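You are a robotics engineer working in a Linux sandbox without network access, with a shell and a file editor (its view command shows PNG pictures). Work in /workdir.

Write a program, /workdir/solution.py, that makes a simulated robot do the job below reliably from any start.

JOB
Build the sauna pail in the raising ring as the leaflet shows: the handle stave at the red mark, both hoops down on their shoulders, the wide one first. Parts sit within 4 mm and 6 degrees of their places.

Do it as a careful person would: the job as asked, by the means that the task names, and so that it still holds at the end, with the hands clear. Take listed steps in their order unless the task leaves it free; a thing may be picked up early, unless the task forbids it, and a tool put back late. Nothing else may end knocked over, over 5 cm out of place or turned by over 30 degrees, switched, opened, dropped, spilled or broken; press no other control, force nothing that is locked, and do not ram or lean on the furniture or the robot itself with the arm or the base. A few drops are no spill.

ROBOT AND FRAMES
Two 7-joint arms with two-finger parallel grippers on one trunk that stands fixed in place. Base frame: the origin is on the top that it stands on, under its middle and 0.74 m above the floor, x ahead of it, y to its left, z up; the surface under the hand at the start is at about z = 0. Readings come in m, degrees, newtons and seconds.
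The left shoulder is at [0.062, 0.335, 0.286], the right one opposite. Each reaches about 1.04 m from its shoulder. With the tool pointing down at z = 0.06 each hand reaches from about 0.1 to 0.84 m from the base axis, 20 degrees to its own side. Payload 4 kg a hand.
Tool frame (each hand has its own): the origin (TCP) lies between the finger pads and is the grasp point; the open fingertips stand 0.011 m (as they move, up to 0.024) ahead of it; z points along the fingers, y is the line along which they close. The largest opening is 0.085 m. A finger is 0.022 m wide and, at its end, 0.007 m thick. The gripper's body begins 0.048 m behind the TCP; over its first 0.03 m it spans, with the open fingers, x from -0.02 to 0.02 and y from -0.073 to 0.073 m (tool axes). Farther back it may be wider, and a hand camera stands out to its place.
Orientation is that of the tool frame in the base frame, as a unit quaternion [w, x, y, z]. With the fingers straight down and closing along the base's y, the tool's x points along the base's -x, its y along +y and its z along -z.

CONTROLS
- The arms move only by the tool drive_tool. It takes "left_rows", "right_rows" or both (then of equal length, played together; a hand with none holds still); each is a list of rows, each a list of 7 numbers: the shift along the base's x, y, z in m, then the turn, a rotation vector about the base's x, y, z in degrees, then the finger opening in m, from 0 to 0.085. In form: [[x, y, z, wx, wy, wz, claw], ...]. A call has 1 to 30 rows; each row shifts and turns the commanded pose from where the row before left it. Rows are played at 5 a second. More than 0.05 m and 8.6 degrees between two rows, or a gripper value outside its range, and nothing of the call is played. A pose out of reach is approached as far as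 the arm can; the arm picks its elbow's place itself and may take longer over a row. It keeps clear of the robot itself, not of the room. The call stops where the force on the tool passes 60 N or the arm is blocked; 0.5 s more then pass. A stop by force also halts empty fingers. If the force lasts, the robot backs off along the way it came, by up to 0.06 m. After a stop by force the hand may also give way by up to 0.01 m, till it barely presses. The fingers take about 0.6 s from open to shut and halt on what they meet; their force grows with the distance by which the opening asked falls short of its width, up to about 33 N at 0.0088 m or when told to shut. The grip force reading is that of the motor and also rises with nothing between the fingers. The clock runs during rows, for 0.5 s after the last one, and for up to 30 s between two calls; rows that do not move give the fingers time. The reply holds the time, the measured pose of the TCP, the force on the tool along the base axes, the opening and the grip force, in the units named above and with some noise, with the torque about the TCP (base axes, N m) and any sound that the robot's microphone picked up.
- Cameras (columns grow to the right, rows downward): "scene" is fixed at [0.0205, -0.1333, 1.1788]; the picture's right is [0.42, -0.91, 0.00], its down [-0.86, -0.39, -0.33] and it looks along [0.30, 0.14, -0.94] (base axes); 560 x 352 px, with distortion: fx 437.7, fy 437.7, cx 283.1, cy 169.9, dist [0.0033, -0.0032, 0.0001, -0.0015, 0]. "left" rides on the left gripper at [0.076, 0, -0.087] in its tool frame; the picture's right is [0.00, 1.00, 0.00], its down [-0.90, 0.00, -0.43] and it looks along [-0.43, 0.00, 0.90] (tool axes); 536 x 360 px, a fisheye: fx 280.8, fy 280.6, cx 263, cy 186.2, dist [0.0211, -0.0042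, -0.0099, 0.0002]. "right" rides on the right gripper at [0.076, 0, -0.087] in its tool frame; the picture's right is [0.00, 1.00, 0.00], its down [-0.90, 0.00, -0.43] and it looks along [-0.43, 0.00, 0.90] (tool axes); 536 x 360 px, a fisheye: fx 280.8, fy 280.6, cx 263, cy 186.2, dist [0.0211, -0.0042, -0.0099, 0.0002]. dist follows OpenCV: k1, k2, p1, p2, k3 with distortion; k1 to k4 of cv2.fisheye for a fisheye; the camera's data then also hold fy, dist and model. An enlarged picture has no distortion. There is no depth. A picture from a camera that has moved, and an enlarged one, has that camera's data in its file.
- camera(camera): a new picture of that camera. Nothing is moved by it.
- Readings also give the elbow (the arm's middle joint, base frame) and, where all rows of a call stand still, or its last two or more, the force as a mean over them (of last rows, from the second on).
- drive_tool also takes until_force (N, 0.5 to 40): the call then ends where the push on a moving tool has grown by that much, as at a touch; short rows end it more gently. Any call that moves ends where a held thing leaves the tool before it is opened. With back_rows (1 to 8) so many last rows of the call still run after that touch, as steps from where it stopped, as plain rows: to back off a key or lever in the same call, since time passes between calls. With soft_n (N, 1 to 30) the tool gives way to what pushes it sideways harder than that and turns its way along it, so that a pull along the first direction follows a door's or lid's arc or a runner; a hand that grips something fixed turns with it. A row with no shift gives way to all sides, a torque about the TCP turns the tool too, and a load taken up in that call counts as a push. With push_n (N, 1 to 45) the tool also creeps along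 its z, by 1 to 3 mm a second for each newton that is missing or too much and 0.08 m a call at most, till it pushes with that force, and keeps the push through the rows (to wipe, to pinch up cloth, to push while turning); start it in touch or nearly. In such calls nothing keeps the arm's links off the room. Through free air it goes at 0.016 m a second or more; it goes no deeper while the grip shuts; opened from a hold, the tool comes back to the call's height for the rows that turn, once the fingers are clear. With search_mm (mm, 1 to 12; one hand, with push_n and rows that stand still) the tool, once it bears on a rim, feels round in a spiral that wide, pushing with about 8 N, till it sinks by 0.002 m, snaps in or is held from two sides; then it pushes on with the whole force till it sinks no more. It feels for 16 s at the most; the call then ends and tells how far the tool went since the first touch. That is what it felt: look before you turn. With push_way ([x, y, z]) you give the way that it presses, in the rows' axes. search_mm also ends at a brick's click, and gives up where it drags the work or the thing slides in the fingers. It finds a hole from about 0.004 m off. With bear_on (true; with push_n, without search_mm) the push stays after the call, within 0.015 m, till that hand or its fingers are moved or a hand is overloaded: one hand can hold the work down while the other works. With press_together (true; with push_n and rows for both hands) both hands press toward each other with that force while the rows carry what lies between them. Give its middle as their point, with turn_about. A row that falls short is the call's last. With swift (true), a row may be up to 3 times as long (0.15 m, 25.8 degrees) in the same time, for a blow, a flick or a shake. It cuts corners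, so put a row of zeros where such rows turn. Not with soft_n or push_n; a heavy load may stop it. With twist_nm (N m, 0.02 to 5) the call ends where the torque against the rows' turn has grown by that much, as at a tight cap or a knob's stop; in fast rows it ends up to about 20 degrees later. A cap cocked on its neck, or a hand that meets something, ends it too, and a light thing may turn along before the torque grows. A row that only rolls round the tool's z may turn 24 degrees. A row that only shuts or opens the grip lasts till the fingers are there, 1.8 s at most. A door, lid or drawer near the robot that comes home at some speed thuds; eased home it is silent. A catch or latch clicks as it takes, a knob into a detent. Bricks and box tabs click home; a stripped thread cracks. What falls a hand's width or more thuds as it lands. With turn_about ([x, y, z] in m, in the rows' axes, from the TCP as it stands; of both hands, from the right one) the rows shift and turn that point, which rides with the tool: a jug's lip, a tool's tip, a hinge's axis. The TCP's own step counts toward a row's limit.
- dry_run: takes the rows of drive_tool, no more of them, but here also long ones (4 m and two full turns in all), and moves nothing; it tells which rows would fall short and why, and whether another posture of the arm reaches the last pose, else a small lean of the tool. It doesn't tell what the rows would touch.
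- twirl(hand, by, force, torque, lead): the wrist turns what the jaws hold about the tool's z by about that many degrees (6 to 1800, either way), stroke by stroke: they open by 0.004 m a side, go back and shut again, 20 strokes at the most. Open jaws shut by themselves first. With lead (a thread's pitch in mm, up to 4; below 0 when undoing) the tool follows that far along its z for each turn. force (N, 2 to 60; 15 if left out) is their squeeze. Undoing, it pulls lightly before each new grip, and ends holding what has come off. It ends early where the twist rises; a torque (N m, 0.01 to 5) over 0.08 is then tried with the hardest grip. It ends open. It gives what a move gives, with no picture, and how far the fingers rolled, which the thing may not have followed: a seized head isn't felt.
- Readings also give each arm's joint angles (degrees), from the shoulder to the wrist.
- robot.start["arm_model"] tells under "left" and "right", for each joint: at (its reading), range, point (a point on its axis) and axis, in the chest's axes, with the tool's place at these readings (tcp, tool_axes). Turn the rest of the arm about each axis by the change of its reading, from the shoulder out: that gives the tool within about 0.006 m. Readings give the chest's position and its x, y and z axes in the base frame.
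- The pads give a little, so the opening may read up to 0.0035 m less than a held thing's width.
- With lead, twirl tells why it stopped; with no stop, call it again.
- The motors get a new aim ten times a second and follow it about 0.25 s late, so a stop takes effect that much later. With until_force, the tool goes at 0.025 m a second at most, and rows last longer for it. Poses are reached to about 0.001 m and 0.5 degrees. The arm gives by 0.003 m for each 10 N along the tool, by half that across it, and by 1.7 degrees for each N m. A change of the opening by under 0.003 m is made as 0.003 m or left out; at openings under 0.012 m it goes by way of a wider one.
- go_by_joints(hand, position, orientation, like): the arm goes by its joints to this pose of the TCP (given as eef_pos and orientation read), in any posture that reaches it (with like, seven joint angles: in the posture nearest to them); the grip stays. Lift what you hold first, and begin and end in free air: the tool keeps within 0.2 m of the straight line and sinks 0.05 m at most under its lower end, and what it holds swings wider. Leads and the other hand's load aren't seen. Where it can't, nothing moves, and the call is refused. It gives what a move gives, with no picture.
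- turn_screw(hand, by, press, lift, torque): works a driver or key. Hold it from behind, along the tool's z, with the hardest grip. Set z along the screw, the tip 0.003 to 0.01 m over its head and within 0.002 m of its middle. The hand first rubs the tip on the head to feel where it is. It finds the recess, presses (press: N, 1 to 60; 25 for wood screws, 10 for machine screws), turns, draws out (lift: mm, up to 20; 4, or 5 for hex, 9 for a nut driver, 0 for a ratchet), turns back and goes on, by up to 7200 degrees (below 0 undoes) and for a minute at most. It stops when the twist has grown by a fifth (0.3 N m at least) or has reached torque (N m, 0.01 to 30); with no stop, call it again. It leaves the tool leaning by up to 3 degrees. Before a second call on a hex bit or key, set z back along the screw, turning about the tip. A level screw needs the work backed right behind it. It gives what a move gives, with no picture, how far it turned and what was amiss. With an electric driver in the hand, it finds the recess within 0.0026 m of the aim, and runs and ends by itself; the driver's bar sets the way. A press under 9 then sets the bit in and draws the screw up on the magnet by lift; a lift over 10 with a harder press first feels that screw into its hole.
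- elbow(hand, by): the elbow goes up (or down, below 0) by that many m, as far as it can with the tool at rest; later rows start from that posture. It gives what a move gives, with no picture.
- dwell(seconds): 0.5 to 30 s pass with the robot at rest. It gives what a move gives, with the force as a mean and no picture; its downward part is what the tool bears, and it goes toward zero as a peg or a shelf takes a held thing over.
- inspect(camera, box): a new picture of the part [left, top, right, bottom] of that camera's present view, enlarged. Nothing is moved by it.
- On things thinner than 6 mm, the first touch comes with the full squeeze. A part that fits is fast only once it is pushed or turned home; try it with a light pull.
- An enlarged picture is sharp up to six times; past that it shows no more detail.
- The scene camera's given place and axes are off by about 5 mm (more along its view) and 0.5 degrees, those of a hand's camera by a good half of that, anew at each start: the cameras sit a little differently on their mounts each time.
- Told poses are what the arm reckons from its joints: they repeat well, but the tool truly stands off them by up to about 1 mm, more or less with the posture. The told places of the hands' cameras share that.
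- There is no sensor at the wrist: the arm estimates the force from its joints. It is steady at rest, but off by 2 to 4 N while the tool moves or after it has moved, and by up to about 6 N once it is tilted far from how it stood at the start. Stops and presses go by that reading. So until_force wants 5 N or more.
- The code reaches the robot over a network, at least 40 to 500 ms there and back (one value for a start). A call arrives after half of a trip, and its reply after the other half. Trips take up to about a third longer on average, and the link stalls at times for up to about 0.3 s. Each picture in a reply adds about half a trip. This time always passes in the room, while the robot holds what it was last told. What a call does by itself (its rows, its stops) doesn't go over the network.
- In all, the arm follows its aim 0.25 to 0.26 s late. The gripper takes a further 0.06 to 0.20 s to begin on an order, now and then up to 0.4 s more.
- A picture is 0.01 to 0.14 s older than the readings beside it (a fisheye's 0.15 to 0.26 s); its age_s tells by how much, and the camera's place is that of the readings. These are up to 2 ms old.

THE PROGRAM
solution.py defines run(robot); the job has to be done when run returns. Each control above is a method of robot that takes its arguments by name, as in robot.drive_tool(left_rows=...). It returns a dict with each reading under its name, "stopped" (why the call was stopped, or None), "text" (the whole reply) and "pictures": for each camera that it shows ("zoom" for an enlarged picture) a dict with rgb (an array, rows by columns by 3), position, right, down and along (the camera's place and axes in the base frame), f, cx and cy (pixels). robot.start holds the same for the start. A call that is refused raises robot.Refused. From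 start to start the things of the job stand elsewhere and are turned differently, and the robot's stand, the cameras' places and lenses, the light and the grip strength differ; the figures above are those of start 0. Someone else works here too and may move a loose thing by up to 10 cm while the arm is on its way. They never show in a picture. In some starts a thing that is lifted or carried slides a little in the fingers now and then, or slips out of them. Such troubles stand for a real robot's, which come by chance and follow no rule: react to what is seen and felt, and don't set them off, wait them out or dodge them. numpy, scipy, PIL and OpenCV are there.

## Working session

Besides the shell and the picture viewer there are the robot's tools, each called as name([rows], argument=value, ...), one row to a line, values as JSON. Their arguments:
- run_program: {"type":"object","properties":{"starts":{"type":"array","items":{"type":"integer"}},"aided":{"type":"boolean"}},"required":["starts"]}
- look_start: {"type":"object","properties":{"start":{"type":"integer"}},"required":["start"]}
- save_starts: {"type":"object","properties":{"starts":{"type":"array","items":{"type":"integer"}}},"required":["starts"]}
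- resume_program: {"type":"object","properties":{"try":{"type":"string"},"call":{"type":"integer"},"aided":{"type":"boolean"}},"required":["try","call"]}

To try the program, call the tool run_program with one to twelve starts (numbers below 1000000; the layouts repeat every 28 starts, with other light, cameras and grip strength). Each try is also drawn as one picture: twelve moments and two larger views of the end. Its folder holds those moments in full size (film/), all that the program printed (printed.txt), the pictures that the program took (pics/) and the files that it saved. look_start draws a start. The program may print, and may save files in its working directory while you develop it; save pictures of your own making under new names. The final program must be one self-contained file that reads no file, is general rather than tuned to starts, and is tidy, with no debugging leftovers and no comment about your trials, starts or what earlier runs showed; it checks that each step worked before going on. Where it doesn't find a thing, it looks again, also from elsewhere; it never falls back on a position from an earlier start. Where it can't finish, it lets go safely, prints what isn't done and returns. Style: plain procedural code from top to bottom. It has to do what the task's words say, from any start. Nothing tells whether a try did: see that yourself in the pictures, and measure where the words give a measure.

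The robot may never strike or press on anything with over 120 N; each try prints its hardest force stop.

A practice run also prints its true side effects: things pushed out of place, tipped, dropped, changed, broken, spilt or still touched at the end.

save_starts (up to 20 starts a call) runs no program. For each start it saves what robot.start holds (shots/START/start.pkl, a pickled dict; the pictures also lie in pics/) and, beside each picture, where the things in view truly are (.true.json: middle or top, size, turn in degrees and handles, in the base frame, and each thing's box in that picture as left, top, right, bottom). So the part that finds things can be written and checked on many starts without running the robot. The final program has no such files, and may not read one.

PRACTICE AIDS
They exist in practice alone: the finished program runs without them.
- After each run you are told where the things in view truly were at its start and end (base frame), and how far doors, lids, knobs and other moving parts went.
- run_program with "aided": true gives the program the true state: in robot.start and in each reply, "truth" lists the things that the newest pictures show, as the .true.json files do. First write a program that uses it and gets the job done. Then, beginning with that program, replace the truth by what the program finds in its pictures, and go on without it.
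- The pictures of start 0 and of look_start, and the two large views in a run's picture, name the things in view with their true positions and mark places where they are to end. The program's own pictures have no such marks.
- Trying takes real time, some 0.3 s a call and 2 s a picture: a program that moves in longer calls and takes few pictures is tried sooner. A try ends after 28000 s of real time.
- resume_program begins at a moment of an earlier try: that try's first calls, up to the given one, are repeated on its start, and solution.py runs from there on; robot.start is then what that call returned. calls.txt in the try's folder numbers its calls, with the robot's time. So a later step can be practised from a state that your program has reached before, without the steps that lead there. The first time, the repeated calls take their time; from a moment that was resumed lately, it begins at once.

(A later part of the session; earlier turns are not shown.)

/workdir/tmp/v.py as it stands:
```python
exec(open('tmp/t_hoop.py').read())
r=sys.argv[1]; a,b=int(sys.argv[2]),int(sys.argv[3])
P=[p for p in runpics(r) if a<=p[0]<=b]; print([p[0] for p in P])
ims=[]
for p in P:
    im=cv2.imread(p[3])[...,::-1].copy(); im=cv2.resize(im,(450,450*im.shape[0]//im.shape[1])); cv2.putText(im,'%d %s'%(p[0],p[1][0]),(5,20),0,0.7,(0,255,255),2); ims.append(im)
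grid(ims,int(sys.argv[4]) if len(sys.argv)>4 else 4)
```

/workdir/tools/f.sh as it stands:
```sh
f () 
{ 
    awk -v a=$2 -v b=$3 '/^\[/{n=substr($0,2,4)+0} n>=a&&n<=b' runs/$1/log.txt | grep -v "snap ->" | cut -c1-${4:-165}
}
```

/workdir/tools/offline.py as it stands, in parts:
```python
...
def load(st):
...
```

View /workdir/tmp/a.png

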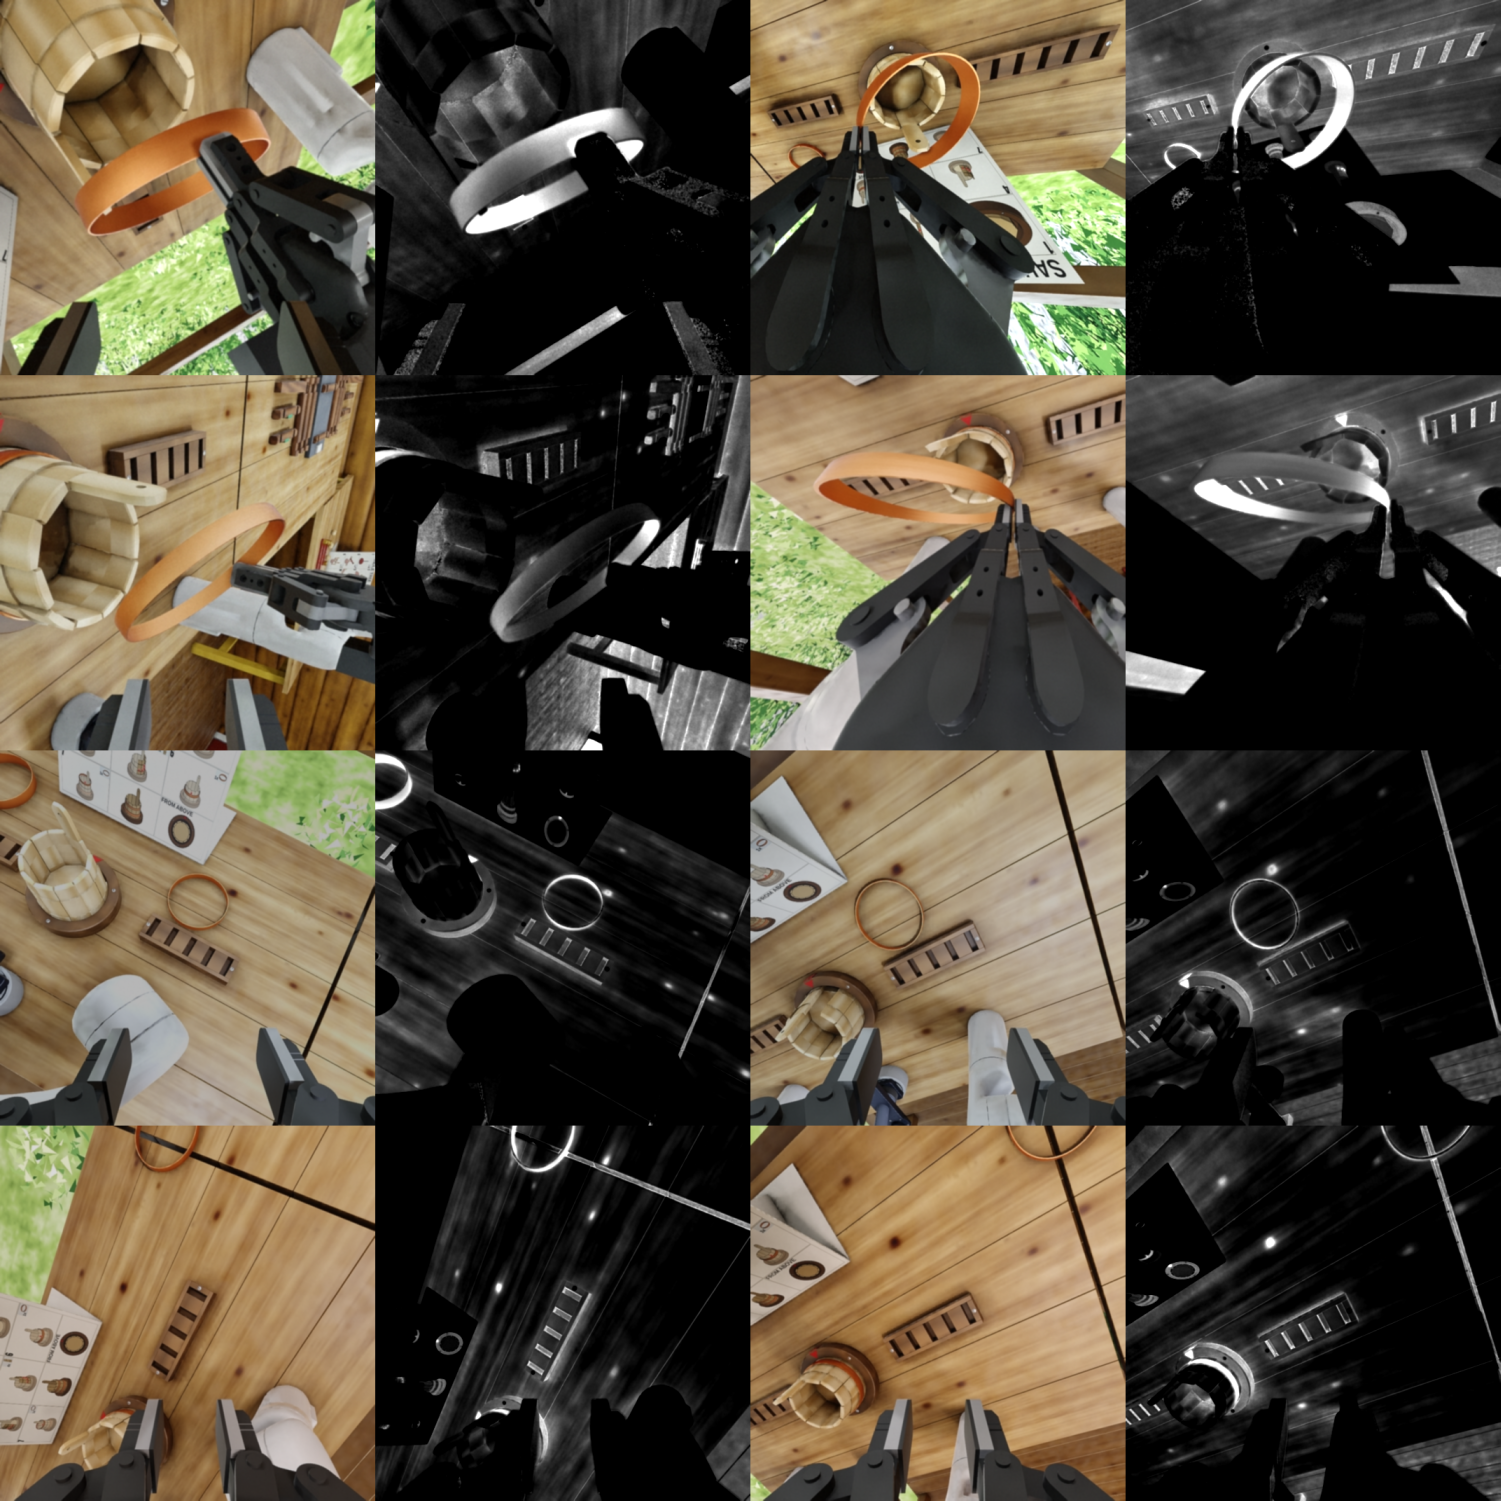

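```bash
cd /workdir && . tools/f.sh; f 010_start38 636 656 200 | grep -v "^      <"; grep -h -A3 "slip_over" runs/010*/log.txt | grep "check_grip ->" ; for r in runs/010*; do awk '/slip_over/{p=1} p&&/check_grip ->/{print FILENAME, $0; p=0}' $r/log.txt | cut -c1-150; done; python3 tmp/v.py 010_start38 640 656
```

```text
[ 636 1765.2]   hoop share 0.5980552082624914
[ 636 1765.2]   take <part [ 0.585 -0.353  0.007] z1.00> <plan right open 0.026 cost -0.8 > [pic,pic]
[ 638 1768.3]     drive r [0. 0. 0.] [0. 0. 0.] claw 0.026  F [-1.0, -1.4, 1.7] w 0.026 
[ 639 1769.2]     last look 0.83
[ 640 1769.2]     drive r [   0.5   -0.1 -108.6] [ 0.  -0.  -0.2] claw 0.026 {'until_force': 15} F [-1.7, 0.3, 1.6] w 0.026 
[ 641 1774.6]     drive r [  0.5  -0.1 -35.6] [ 0.1 -0.1  0.3] claw 0.026 {'until_force': 15} F [-3.5, -0.1, 1.2] w 0.026 
[ 642 1776.8]     drive r [0. 0. 0.] [0. 0. 0.] claw 0.0  F [-3.5, -0.7, 1.4] w 0.0039 
[ 643 1778.1]     drive r [  0.    0.  141.1] [0. 0. 0.] claw 0.0 {'until_force': 25} F [-1.4, -2.6, -3.7] w 0.0039 
[ 644 1784.5]   check_grip right [pic] array
[ 644 1784.5]     grip share 0.56
[ 644 1784.5]   check_grip -> 3.7 mm 3.4 deg truth narrow hoop [-2. -0.  1.] tilt 2 (mine 2) (0.1s)
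[ 644 1784.5] slip_over right
[ 649 1795.6]   check_grip right [pic,pic] array
[ 649 1795.6]     grip share 0.61
[ 649 1795.6]   check_grip -> 2.0 mm 1.3 deg truth narrow hoop [ 0. -1. -1.] tilt 7 (mine 7) (0.1s)
[ 650 1795.6]   drive r [0.2 0.3 0.2] [ 1.2 -0.2  0.1] claw 0.0 {'until_force': 7} F [-0.9, 1.3, 0.4] w 0.0039 
[ 651 1797.2]   drive r [  0.6   2.  -95.4] [-0.  -0.  -0.4] claw 0.0 {'until_force': 7} F [-2.5, -1.2, 1.8] w 0.0039 stopped in row 20 (right hand): the force on the tool changed by as much as was as
[ 652 1801.8]   drive r [ 0.   0.  84.9] [0. 0. 0.] claw 0.0 {'until_force': 15} F [-3.7, 1.0, -2.4] w 0.0032 
[ 655 1806.7]   check_grip right [pic,pic] array
[ 655 1806.7]     grip share 0.15
[ 655 1806.7]     !!SETBACK in check_grip the right hand does not hold its part as it should
[ 655 1806.7] free_hands
[ 656 1806.7]   drive r [0. 0. 0.] [0. 0. 0.] claw 0.0  F [-3.7, 1.0, -2.3] w 0.0032 
[ 656 1809.0]   put_down right
runs/010_start28/log.txt [ 474 1284.9]   check_grip -> 0.7 mm 1.2 deg truth wide hoop [-1.  1.  1.] tilt 7 (mine 7) (0.1s)
runs/010_start28/log.txt [ 504 1374.3]   check_grip -> 1.8 mm 2.3 deg truth narrow hoop [-1.  1.  0.] tilt 7 (mine 7) (0.9s)
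runs/010_start32/log.txt [ 564 1631.5]   check_grip -> 5.7 mm 3.6 deg truth wide hoop [1. 1. 1.] tilt 4 (mine 4) (0.1s)
runs/010_start32/log.txt [ 569 1647.0]   check_grip -> 1.0 mm 0.9 deg truth wide hoop [-1. -1. -0.] tilt 7 (mine 7) (0.1s)
runs/010_start32/log.txt [ 599 1730.6]   check_grip -> 1.0 mm 1.1 deg truth narrow hoop [0. 0. 0.] tilt 7 (mine 7) (0.1s)
runs/010_start33/log.txt [ 991 3243.6]   check_grip -> 1.0 mm 0.9 deg truth wide hoop [-1.  1.  1.] tilt 7 (mine 7) (0.1s)
runs/010_start33/log.txt [1022 3344.3]   check_grip -> 1.1 mm 1.0 deg truth narrow hoop [-1.  0.  2.] tilt 7 (mine 6) (0.1s)
runs/010_start34/log.txt [ 619 2146.7]   check_grip -> 0.9 mm 10.2 deg truth wide hoop [1. 1. 1.] tilt 7 (mine 6) (0.1s)
runs/010_start34/log.txt [ 648 2244.7]   check_grip -> 0.7 mm 4.0 deg truth narrow hoop [0. 1. 0.] tilt 7 (mine 7) (0.1s)
runs/010_start35/log.txt [ 566 1617.2]   check_grip -> 0.8 mm 8.1 deg truth wide hoop [-0.  0. -0.] tilt 7 (mine 7) (0.1s)
runs/010_start38/log.txt [ 590 1621.0]   check_grip -> 1.2 mm 6.0 deg truth wide hoop [ 0. -0.  0.] tilt 7 (mine 6) (0.1s)
runs/010_start38/log.txt [ 644 1784.5]   check_grip -> 3.7 mm 3.4 deg truth narrow hoop [-2. -0.  1.] tilt 2 (mine 2) (0.1s)
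runs/010_start38/log.txt [ 649 1795.6]   check_grip -> 2.0 mm 1.3 deg truth narrow hoop [ 0. -1. -1.] tilt 7 (mine 7) (0.1s)
runs/010_start38/log.txt [ 700 1942.6]   check_grip -> 3.0 mm 1.9 deg truth narrow hoop [1. 1. 0.] tilt 8 (mine 8) (0.1s)
runs/010_start40/log.txt [ 532 1653.7]   check_grip -> 6.2 mm 6.7 deg truth wide hoop [-0. -1.  2.] tilt 10 (mine 10) (0.1s)
runs/010_start40/log.txt [ 562 1757.4]   check_grip -> 0.9 mm 1.0 deg truth narrow hoop [-1. -1.  0.] tilt 7 (mine 7) (0.1s)
[644, 648, 649, 654, 655]
```

View /workdir/tmp/a.png

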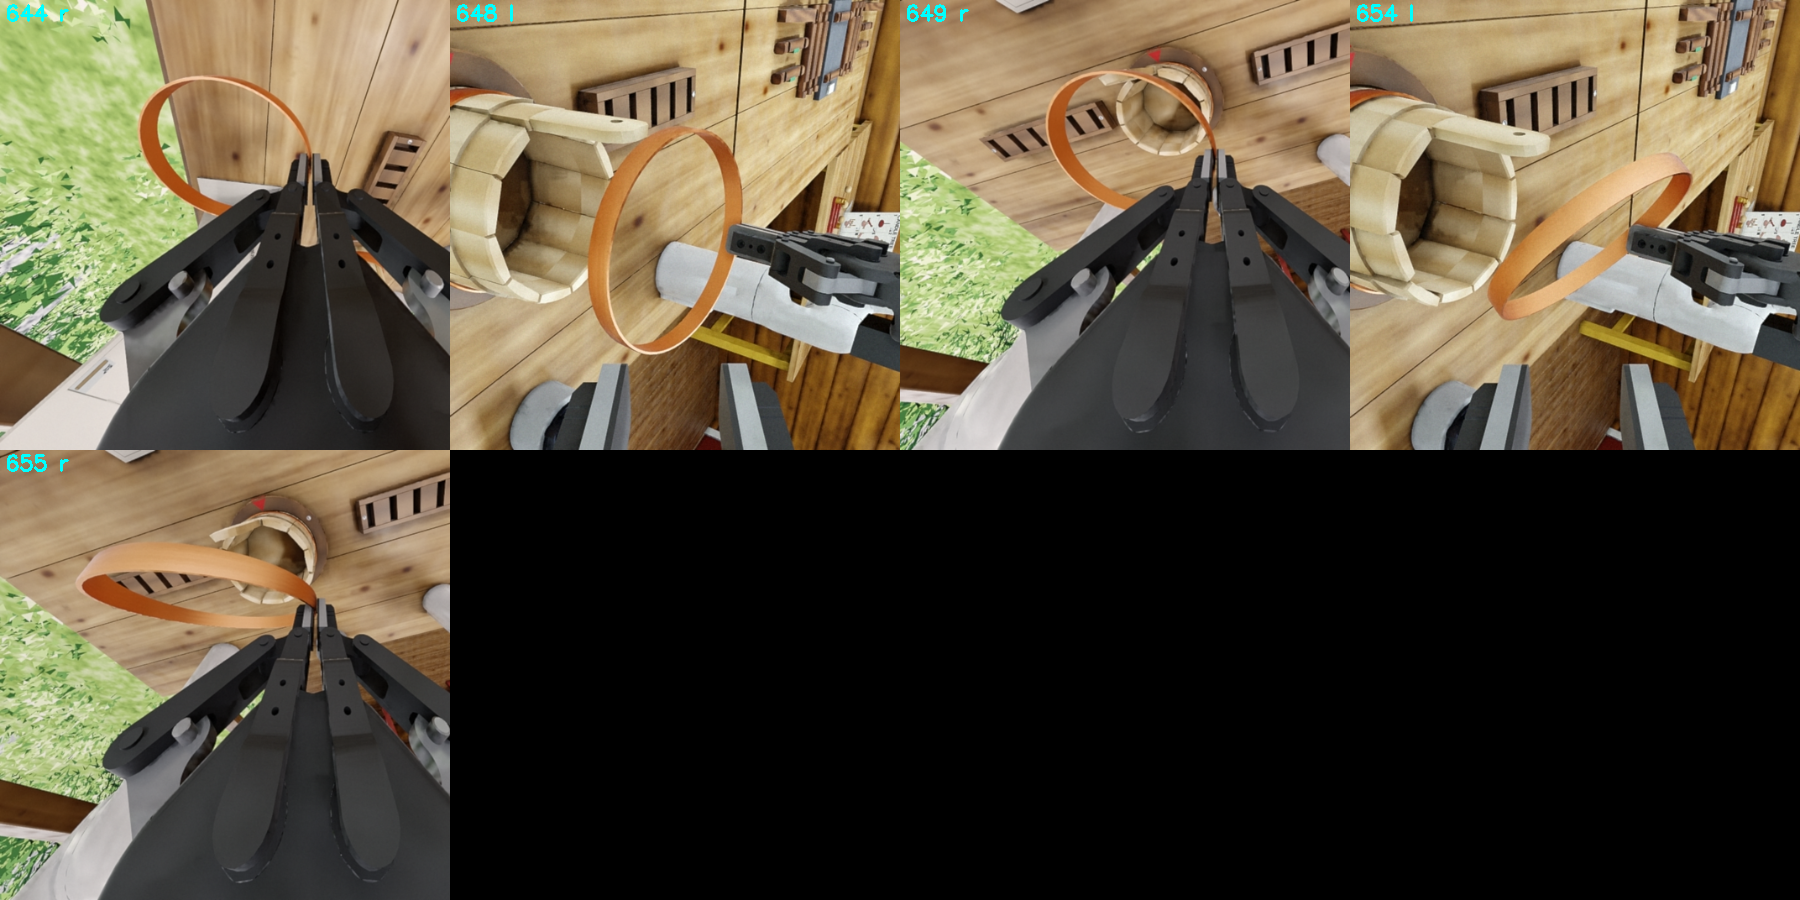

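```bash
cd /workdir && python3 - <<'E'
import pickle
C=pickle.load(open('runs/010_start38/calls.pkl','rb'))
for k in (648,649,650,651,652,654):
    r=C[k][2]; print(k,C[k][0],r.get('right_eef_pos'),r.get('right_orientation'),r.get('stopped'),[(t['name'],t['centre'],t['tilt'],t['yaw']) for t in r.get('truth',[]) if 'hoop' in t['name'] or 'handle' in t['name']])
E
for r in runs/010_start{28,32,33,34,35,38,40}; do awk '/slip_over/{p=1} /find_on_pail/{p=0} p&&/drive/&&/until_force.: 7/{print substr(FILENAME,10,7), $0}' $r/log.txt | cut -c1-175; done | grep -v "\[0\.[0-9] " | head -70
```

```text
648 inspect None None None [('handle stave', [0.39, 0.04, 0.106], 3, 0.0), ('wide hoop', [0.32, 0.04, 0.053], 0, 150.0), ('narrow hoop', [0.32, 0.04, 0.224], 7, 21.0)]
649 inspect None None None [('handle stave', [0.39, 0.04, 0.106], 3, 0.0), ('wide hoop', [0.32, 0.04, 0.053], 0, 150.0), ('narrow hoop', [0.32, 0.04, 0.224], 7, 21.0)]
650 drive_tool [0.3009, -0.0264, 0.2586] [0.028, 0.991, -0.131, -0.004] None [('handle stave', [0.39, 0.04, 0.106], 3, 0.0), ('wide hoop', [0.32, 0.04, 0.053], 0, 150.0), ('narrow hoop', [0.32, 0.041, 0.226], 6, 22.0)]
651 drive_tool [0.3021, -0.0244, 0.1733] [0.021, 0.991, -0.135, -0.004] stopped in row 20 (right hand): the force on the tool changed by as much as was asked; the commanded pose now lies on the row's line, as far along as the tool got [('handle stave', [0.386, 0.04, 0.106], 0, 0.0), ('wide hoop', [0.319, 0.041, 0.053], 0, 150.0), ('narrow hoop', [0.322, 0.043, 0.161], 39, 26.0)]
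652 drive_tool [0.301, -0.0238, 0.258] [0.028, 0.99, -0.136, -0.004] None [('handle stave', [0.386, 0.04, 0.106], 0, 0.0), ('wide hoop', [0.319, 0.041, 0.053], 0, 150.0), ('narrow hoop', [0.324, 0.043, 0.235], 38, 27.0)]
654 inspect None None None [('handle stave', [0.386, 0.04, 0.106], 0, 0.0), ('wide hoop', [0.319, 0.041, 0.053], 0, 150.0), ('narrow hoop', [0.325, 0.042, 0.234], 38, 27.0)]
start28 [ 475 1284.9]   drive l [-0.6  0.4 -0.7] [-1.1 -0.8 -0.4] claw 0.0 {'until_force': 7} F [0.3, -0.1, 0.1] w 0.0036 
start28 [ 476 1287.0]   drive l [  0.2  -1.5 -95.6] [ 0.2  0.4 -0. ] claw 0.0 {'until_force': 7} F [0.1, -0.3, -1.4] w 0.0036 
start28 [ 477 1291.6]   drive l [-0.6  4.9 -1.8] [-0.1 -0.3  0.1] claw 0.0 {'until_force': 7} F [0.4, -0.6, -1.8] w 0.0036 
start28 [ 478 1292.6]   drive l [ -0.7   2.  -18.6] [-2.8 -0.6 -0. ] claw 0.0 {'until_force': 7} F [-0.1, -0.1, -2.2] w 0.0036 
start28 [ 506 1376.8]   drive r [  0.    1.2 -95. ] [-0.1 -0.1 -0.3] claw 0.0 {'until_force': 7} F [0.3, -2.4, -0.8] w 0.004 
start28 [ 507 1381.4]   drive r [-1.  -4.3 -3. ] [-0.2  0.2  0.1] claw 0.0 {'until_force': 7} F [0.4, -2.9, -1.4] w 0.004 
start28 [ 508 1382.3]   drive r [-1.  -1.9 -9.1] [ 2.8 -0.7  0.2] claw 0.0 {'until_force': 7} F [-0.6, -2.7, -2.1] w 0.004 
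start32 [ 529 1524.3]     drive l [  -0.2    0.2 -149.8] [ 0.2 -0.1 -0.1] claw 0.0 {'until_force': 7} F [1.0, 0.6, 2.7] w 0.0024 stopped in row 30 (left hand): the force on th
start32 [ 570 1647.0]   drive r [-0.   0.2 -0.6] [1.1 0.1 0.1] claw 0.0 {'until_force': 7} F [-2.5, -0.1, -3.4] w 0.0041 
start32 [ 571 1648.9]   drive r [  0.8   1.2 -95.1] [-0.1  0.1  0.3] claw 0.0 {'until_force': 7} F [-2.4, -2.5, -2.5] w 0.0041 
start32 [ 572 1653.6]   drive r [-1.  -4.9 -2.2] [ 0.2 -0.1 -0.1] claw 0.0 {'until_force': 7} F [-1.2, 0.9, -3.0] w 0.0041 
start32 [ 573 1654.6]   drive r [ -0.3  -1.8 -17.3] [ 2.6 -0.8 -0.1] claw 0.0 {'until_force': 7} F [-1.6, -0.2, -5.6] w 0.0041 
start32 [ 601 1732.8]   drive r [  1.3   1.4 -95.1] [-0.3  0.  -0. ] claw 0.0 {'until_force': 7} F [-0.8, -0.9, -5.2] w 0.0041 
start32 [ 602 1737.4]   drive r [-3.3 -3.5 -1.8] [-0.1 -0.  -0.1] claw 0.0 {'until_force': 7} F [-2.3, 0.5, -1.4] w 0.0041 
start32 [ 603 1738.5]   drive r [-0.4 -2.1 -8.9] [ 2.9 -1.3 -0.1] claw 0.0 {'until_force': 7} F [-0.3, -1.5, -0.2] w 0.0041 
start33 [ 992 3243.6]   drive l [-0.2 -0.5 -0.4] [-0.7  0.2 -0.1] claw 0.0 {'until_force': 7} F [1.6, 0.6, -1.0] w 0.0041 
start33 [ 993 3245.7]   drive l [  0.3  -1.1 -94.9] [-0.1  0.1 -0.1] claw 0.0 {'until_force': 7} F [1.6, -0.5, -0.5] w 0.0041 
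start33 [ 994 3250.2]   drive l [ 0.3  5.1 -3.4] [-0.  -0.2 -0. ] claw 0.0 {'until_force': 7} F [1.2, -0.9, -1.2] w 0.0041 
start33 [ 995 3251.3]   drive l [  0.1   2.1 -15.9] [-3.  -0.2 -0. ] claw 0.0 {'until_force': 7} F [2.3, -0.3, -1.3] w 0.0041 
start33 [1024 3346.4]   drive r [  0.2  -1.  -95.8] [ 0.3 -0.3  0.3] claw 0.0 {'until_force': 7} F [-0.2, 0.2, -2.3] w 0.0032 
start33 [1025 3351.1]   drive r [-1.6  5.3 -1.9] [-0.2 -0.1 -0.2] claw 0.0 {'until_force': 7} F [0.1, -0.6, -2.0] w 0.0032 
start33 [1026 3352.2]   drive r [ -0.7   1.1 -10.4] [-2.8 -1.5 -0.2] claw 0.0 {'until_force': 7} F [0.9, -0.1, -0.8] w 0.0032 
start34 [ 620 2146.7]   drive l [-0.2  0.3 -0. ] [-0.5  0.2 -0.5] claw 0.0 {'until_force': 7} F [3.3, -0.1, -2.2] w 0.004 
start34 [ 621 2149.7]   drive l [ -0.2  -0.9 -95.6] [-0.  -0.3 -0. ] claw 0.0 {'until_force': 7} F [1.9, 0.4, -2.5] w 0.004 
start34 [ 622 2154.6]   drive l [-1.   3.4 -1.5] [-0.1 -0.3 -0. ] claw 0.0 {'until_force': 7} F [2.7, 0.0, -2.4] w 0.004 
start34 [ 623 2155.7]   drive l [ -0.1   1.5 -16.9] [-2.9 -0.3 -0. ] claw 0.0 {'until_force': 7} F [2.4, 0.4, -0.2] w 0.004 
start34 [ 649 2244.7]   drive r [ 0.1  0.3 -0. ] [-0.5 -0.4 -0.1] claw 0.0 {'until_force': 7} F [1.8, -0.1, -3.1] w 0.0036 
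start34 [ 650 2247.6]   drive r [  0.7  -0.7 -94.6] [ 0.  -0.2 -0. ] claw 0.0 {'until_force': 7} F [-0.1, 0.0, 0.6] w 0.0036 
start34 [ 651 2252.5]   drive r [-1.8  3.3 -3.2] [ 0.2  0.2 -0.1] claw 0.0 {'until_force': 7} F [0.9, -1.1, 0.1] w 0.0036 
start34 [ 652 2253.6]   drive r [-1.   1.2 -8.9] [-2.6 -1.5  0.2] claw 0.0 {'until_force': 7} F [0.5, -0.5, -0.8] w 0.0036 
start35 [ 567 1617.2]   drive l [-0.2  0.  -0.2] [-0.7  0.3  0.3] claw 0.0 {'until_force': 7} F [-1.3, 1.2, -1.8] w 0.0032 
start35 [ 568 1619.2]   drive l [ -0.3  -1.  -94.7] [-0.  -0.3 -0.2] claw 0.0 {'until_force': 7} F [0.5, 0.9, -1.8] w 0.0032 
start35 [ 569 1623.6]   drive l [ 0.7  5.1 -2.9] [-0.1  0.1  0.3] claw 0.0 {'until_force': 7} F [-0.3, 1.4, -1.7] w 0.0032 
start35 [ 570 1624.5]   drive l [ -0.8   2.5 -16.7] [-2.8  0.  -0.2] claw 0.0 {'until_force': 7} F [0.9, 1.3, -1.1] w 0.0032 
start38 [ 591 1621.0]   drive l [ 0.7 -1.1 -0.5] [-0.4 -0.3 -0.3] claw 0.0 {'until_force': 7} F [-0.5, 1.3, -3.5] w 0.0039 
start38 [ 592 1622.7]   drive l [  0.1  -0.7 -95.4] [-0.2  0.1  0.2] claw 0.0 {'until_force': 7} F [-0.9, 1.2, -2.8] w 0.0039 
start38 [ 593 1627.3]   drive l [-1.3  3.9 -2. ] [ 0.3 -0.   0.3] claw 0.0 {'until_force': 7} F [-0.9, 2.5, -3.3] w 0.0039 
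start38 [ 594 1628.0]   drive l [ -0.3   1.3 -17. ] [-2.8 -0.9 -0.4] claw 0.0 {'until_force': 7} F [-1.3, 3.0, -2.4] w 0.0039 
start38 [ 651 1797.2]   drive r [  0.6   2.  -95.4] [-0.  -0.  -0.4] claw 0.0 {'until_force': 7} F [-2.5, -1.2, 1.8] w 0.0039 stopped in row 20 (right hand): the force on the 
start38 [ 660 1819.5]     drive r [   0.    -0.6 -149.6] [ 0.2 -0.3 -0.3] claw 0.0 {'until_force': 7} F [1.0, -1.5, 0.7] w 0.0037 stopped in row 27 (right hand): the force on 
start38 [ 701 1942.6]   drive r [-0.6 -1.6  0.3] [ 2.  -0.3 -0.2] claw 0.0 {'until_force': 7} F [-1.5, 0.8, 0.2] w 0.0037 
start38 [ 702 1944.5]   drive r [  0.4   1.2 -94.5] [-0.  -0.3 -0.2] claw 0.0 {'until_force': 7} F [-3.1, -2.3, 1.2] w 0.0037 
start38 [ 703 1948.9]   drive r [-1.  -4.5 -2.2] [-0.1  0.1  0.2] claw 0.0 {'until_force': 7} F [-1.1, -0.3, 0.6] w 0.0037 
start38 [ 704 1949.8]   drive r [-0.2 -1.7 -9.7] [ 2.8 -0.6  0.2] claw 0.0 {'until_force': 7} F [-1.6, -1.2, 1.3] w 0.0037 
start40 [ 533 1653.7]   drive l [-0.8 -2.7  1.1] [ 3.5 -0.5  0. ] claw 0.0 {'until_force': 7} F [-0.8, -0.4, -2.4] w 0.0049 
start40 [ 535 1662.1]   drive l [-0.3 -3.9 -2.4] [-0.1 -0.2 -0.1] claw 0.0 {'until_force': 7} F [-0.7, 0.6, -1.9] w 0.0049 
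start40 [ 536 1663.2]   drive l [ -0.9  -2.1 -18.6] [ 2.7 -1.  -0.1] claw 0.0 {'until_force': 7} F [-0.1, -0.4, -2.4] w 0.0049 
start40 [ 563 1757.4]   drive r [ 0.6  0.5 -0.9] [ 0.6  0.2 -0.5] claw 0.0 {'until_force': 7} F [2.1, -2.5, -0.5] w 0.0041 
start40 [ 564 1760.6]   drive r [ -0.6   1.  -94.7] [ 0.3 -0.1  0. ] claw 0.0 {'until_force': 7} F [3.0, 0.1, 0.6] w 0.0041 
start40 [ 565 1765.4]   drive r [-1.6 -4.8 -2.8] [-0.6  0.  -0.1] claw 0.0 {'until_force': 7} F [3.1, 0.3, 1.1] w 0.0041 
start40 [ 566 1766.7]   drive r [-0.  -1.6 -8.8] [ 2.9 -0.6 -0.1] claw 0.0 {'until_force': 7} F [2.7, -0.8, 1.2] w 0.0041 
```

```bash
cd /workdir && cat > tmp/slips2.py <<'E'
import pickle,glob,sys,numpy as np
for f in sorted(glob.glob('runs/%s*/calls.pkl'%sys.argv[1])):
    C=pickle.load(open(f,'rb')); last=None; t_grasp={}
    for n,c in enumerate(C[1:],1):
        if isinstance(c[2],str): continue
        r=c[2]
        if r.get('clock',0)>3500: break
        if c[0]=='drive_tool':
            for h in ('left','right'):
                rows=c[1].get(h+'_rows')
                if rows and rows[0]==[0]*7 : t_grasp[h]=r['clock']
        if r.get('stopped') and 'left the tool' in r['stopped']:
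            h='left' if 'left hand' in r['stopped'] else 'right'
            p=np.array(r[h+'_eef_pos']); before=[x[2] for x in C[1:n] if not isinstance(x[2],str) and x[2].get('truth')][-1]['truth']
            after=[x[2] for x in C[n+1:n+26] if not isinstance(x[2],str) and x[2].get('truth')]
            old=[t['centre'] for x in C[max(1,n-60):n] if not isinstance(x[2],str) for t in x[2].get('truth') or []]
            new={(t['name'],tuple(t['centre']),t['tilt']) for a in after for t in a['truth'] if min(np.linalg.norm(np.subtract(t['centre'],o)) for o in old)>0.004}
            print(f[5:-10],n,c[0],h,p.round(2),'dt %.0f'%(r['clock']-t_grasp.get(h,0)),sorted(new)[:3])
E
python3 tmp/slips2.py 010; python3 tmp/slips2.py 009
```

```text
010_start29 52 go_by_joints left [0.4  0.34 0.2 ] dt 10 [('pail stave', (0.364, 0.388, 0.006), 87)]
010_start29 259 go_by_joints right [ 0.24 -0.29  0.18] dt 18 [('pail stave', (0.236, -0.33, 0.006), 87)]
010_start29 401 drive_tool left [0.37 0.12 0.06] dt 2 [('pail stave', (0.366, 0.118, 0.007), 95)]
010_start30 52 drive_tool left [0.35 0.64 0.08] dt 3 [('handle stave', (0.384, 0.625, 0.007), 87)]
010_start35 235 drive_tool right [ 0.42 -0.23  0.15] dt 6 [('pail stave', (0.394, -0.245, 0.007), 95)]
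010_start35 592 go_by_joints right [ 0.52 -0.61  0.35] dt 9 [('narrow hoop', (0.563, -0.697, 0.007), 0)]
010_start36 181 drive_tool left [ 0.44 -0.04  0.06] dt 47 [('pail stave', (0.425, -0.047, 0.006), 87)]
010_start36 582 drive_tool left [0.3  0.54 0.04] dt 1 []
010_start36 629 drive_tool left [0.31 0.54 0.04] dt 1 []
010_start38 429 go_by_joints right [ 0.42 -0.07  0.28] dt 19 [('pail stave', (0.457, -0.011, 0.006), 87)]
010_start38 615 go_by_joints right [ 0.51 -0.31  0.28] dt 9 [('narrow hoop', (0.586, -0.353, 0.007), 0)]
010_start41 52 drive_tool left [0.27 0.56 0.1 ] dt 2 [('handle stave', (0.219, 0.541, 0.033), 86)]
010_start41 423 drive_tool left [0.35 0.06 0.1 ] dt 4 [('pail stave', (0.324, 0.029, 0.007), 95)]
010_start41 532 drive_tool left [0.35 0.05 0.08] dt 3 [('pail stave', (0.362, 0.048, 0.007), 95)]
010_start41 927 drive_tool left [0.35 0.04 0.05] dt 2 []
010_start41 966 drive_tool right [ 0.43 -0.26  0.09] dt 14 [('pail stave', (0.437, -0.279, 0.006), 87)]
009_start2 158 go_by_joints right [0.28 0.31 0.19] dt 8 [('pail stave', (0.15, 0.325, 0.007), 95)]
009_start2 425 drive_tool right [ 0.26 -0.26  0.17] dt 4 [('pail stave', (0.288, -0.227, 0.026), 117)]
009_start9 319 drive_tool left [ 0.17 -0.15  0.06] dt 2 [('pail stave', (0.158, -0.139, 0.007), 95)]
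```

```bash
cd /workdir && . tools/f.sh; f 010_start36 150 183 190 | grep -v "^      <"; python3 tmp/v.py 010_start36 155 181
```

```text
[ 151  509.0]   stands <stave [0.327 0.026 0.07 ] z1.00> [pic,pic]
[ 151  509.0]     stands 1 0.60 [-0.1 -0.6 -0.3 -0.4  0.3 -0. ]
[ 151  509.0]   stands -> True truth pail stave [-0.  1.  1.] tilt 0 (mine 4) (0.0s)
[ 151  509.0] CHECKPOINT seated 2 hoops 0
[ 151  509.0] next_stave -> [<stave [0.286 0.3   0.064] z1.00>,<plan left open 0.026 cost 1.3 direct>] (0.6s)
[ 151  509.0] study left <stave [0.286 0.3   0.064] z1.00>
[ 158  525.0] study -> <stave [0.286 0.299 0.065] z-1.00> 0.48 truth pail stave [-1.  1.  1.] tilt 0 (mine 176) (2.0s)
[ 158  525.0] take <stave [0.286 0.299 0.065] z-1.00> <plan left open 0.031 cost 0.7 > [pic,pic]
[ 160  536.2]   drive l [0. 0. 0.] [0. 0. 0.] claw 0.031  F [2.1, -0.9, -0.4] w 0.0316 
[ 161  537.6]   last look 0.51
[ 162  537.6]   drive l [ -0.1  -0.2 -59.9] [ 0.1 -0.2 -0.2] claw 0.031 {'until_force': 15} F [2.0, 0.0, 0.4] w 0.0316 
[ 163  541.4]   drive l [-24.1   2.  -25.8] [-0.2  0.1 -0. ] claw 0.031 {'until_force': 15} F [2.0, -0.5, -0.5] w 0.0316 
[ 164  543.8]   drive l [0. 0. 0.] [0. 0. 0.] claw 0.0  F [1.4, 1.0, -0.8] w 0.0121 
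[ 165  545.3]   drive l [  0.    0.  134.3] [0. 0. 0.] claw 0.0 {'until_force': 25} F [1.7, -0.5, -0.6] w 0.0121 
[ 166  551.5] check_grip left [pic] array
[ 166  551.5]   grip share 0.38
[ 166  551.5] check_grip -> 20.2 mm 0.9 deg truth pail stave [-17.   2. -12.] tilt 0 (mine 176) (0.2s)
[ 166  551.5] hand_over left
[ 166  551.5]   plan_handover -> True (0.3s)
[ 169  560.6]   drive r [0. 0. 0.] [0. 0. 0.] claw 0.036  F [-2.3, 0.7, 0.6] w 0.0364 
[ 172  565.3]   check_grip left [pic,pic] array
[ 172  565.3]     grip share 0.53
[ 172  565.3]   check_grip -> 7.5 mm 17.3 deg truth pail stave [-13. -19. -15.] tilt 109 (mine 58) (0.3s)
[ 173  570.3]   plan_handover -> True (0.3s)
[ 175  574.1]   drive r [0. 0. 0.] [0. 0. 0.] claw 0.036  F [-1.2, -0.1, -0.1] w 0.0364 
[ 178  578.2]   check_grip left [pic,pic] array
[ 178  578.2]     grip share 0.39
[ 178  578.2]   check_grip -> 15.4 mm 171.1 deg truth pail stave [  3. -30. -30.] tilt 107 (mine 118) (0.4s)
[ 179  582.8]   plan_handover -> False (0.3s)
[ 179  582.8] put_down left
[ 181  587.7]   drive l [  -0.2   -0.8 -149.9] [0.1 0.  0.3] claw 0.0 {'until_force': 7} F [1.4, 1.3, -1.0] w 0.0 stopped in row 22 (left hand): the held thing left the tool; the commanded p
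[ 182  592.7]   drive l [0. 0. 0.] [0. 0. 0.] claw 0.0301  F [1.1, 0.9, -0.6] w 0.0299 
[ 183  594.2]   drive l [-1.3 23.8 32.1] [0. 0. 0.] claw 0.0301 {'until_force': 20} F [-0.2, 2.0, -2.5] w 0.0299 
[156, 158, 161, 166, 171, 172, 177, 178]
```

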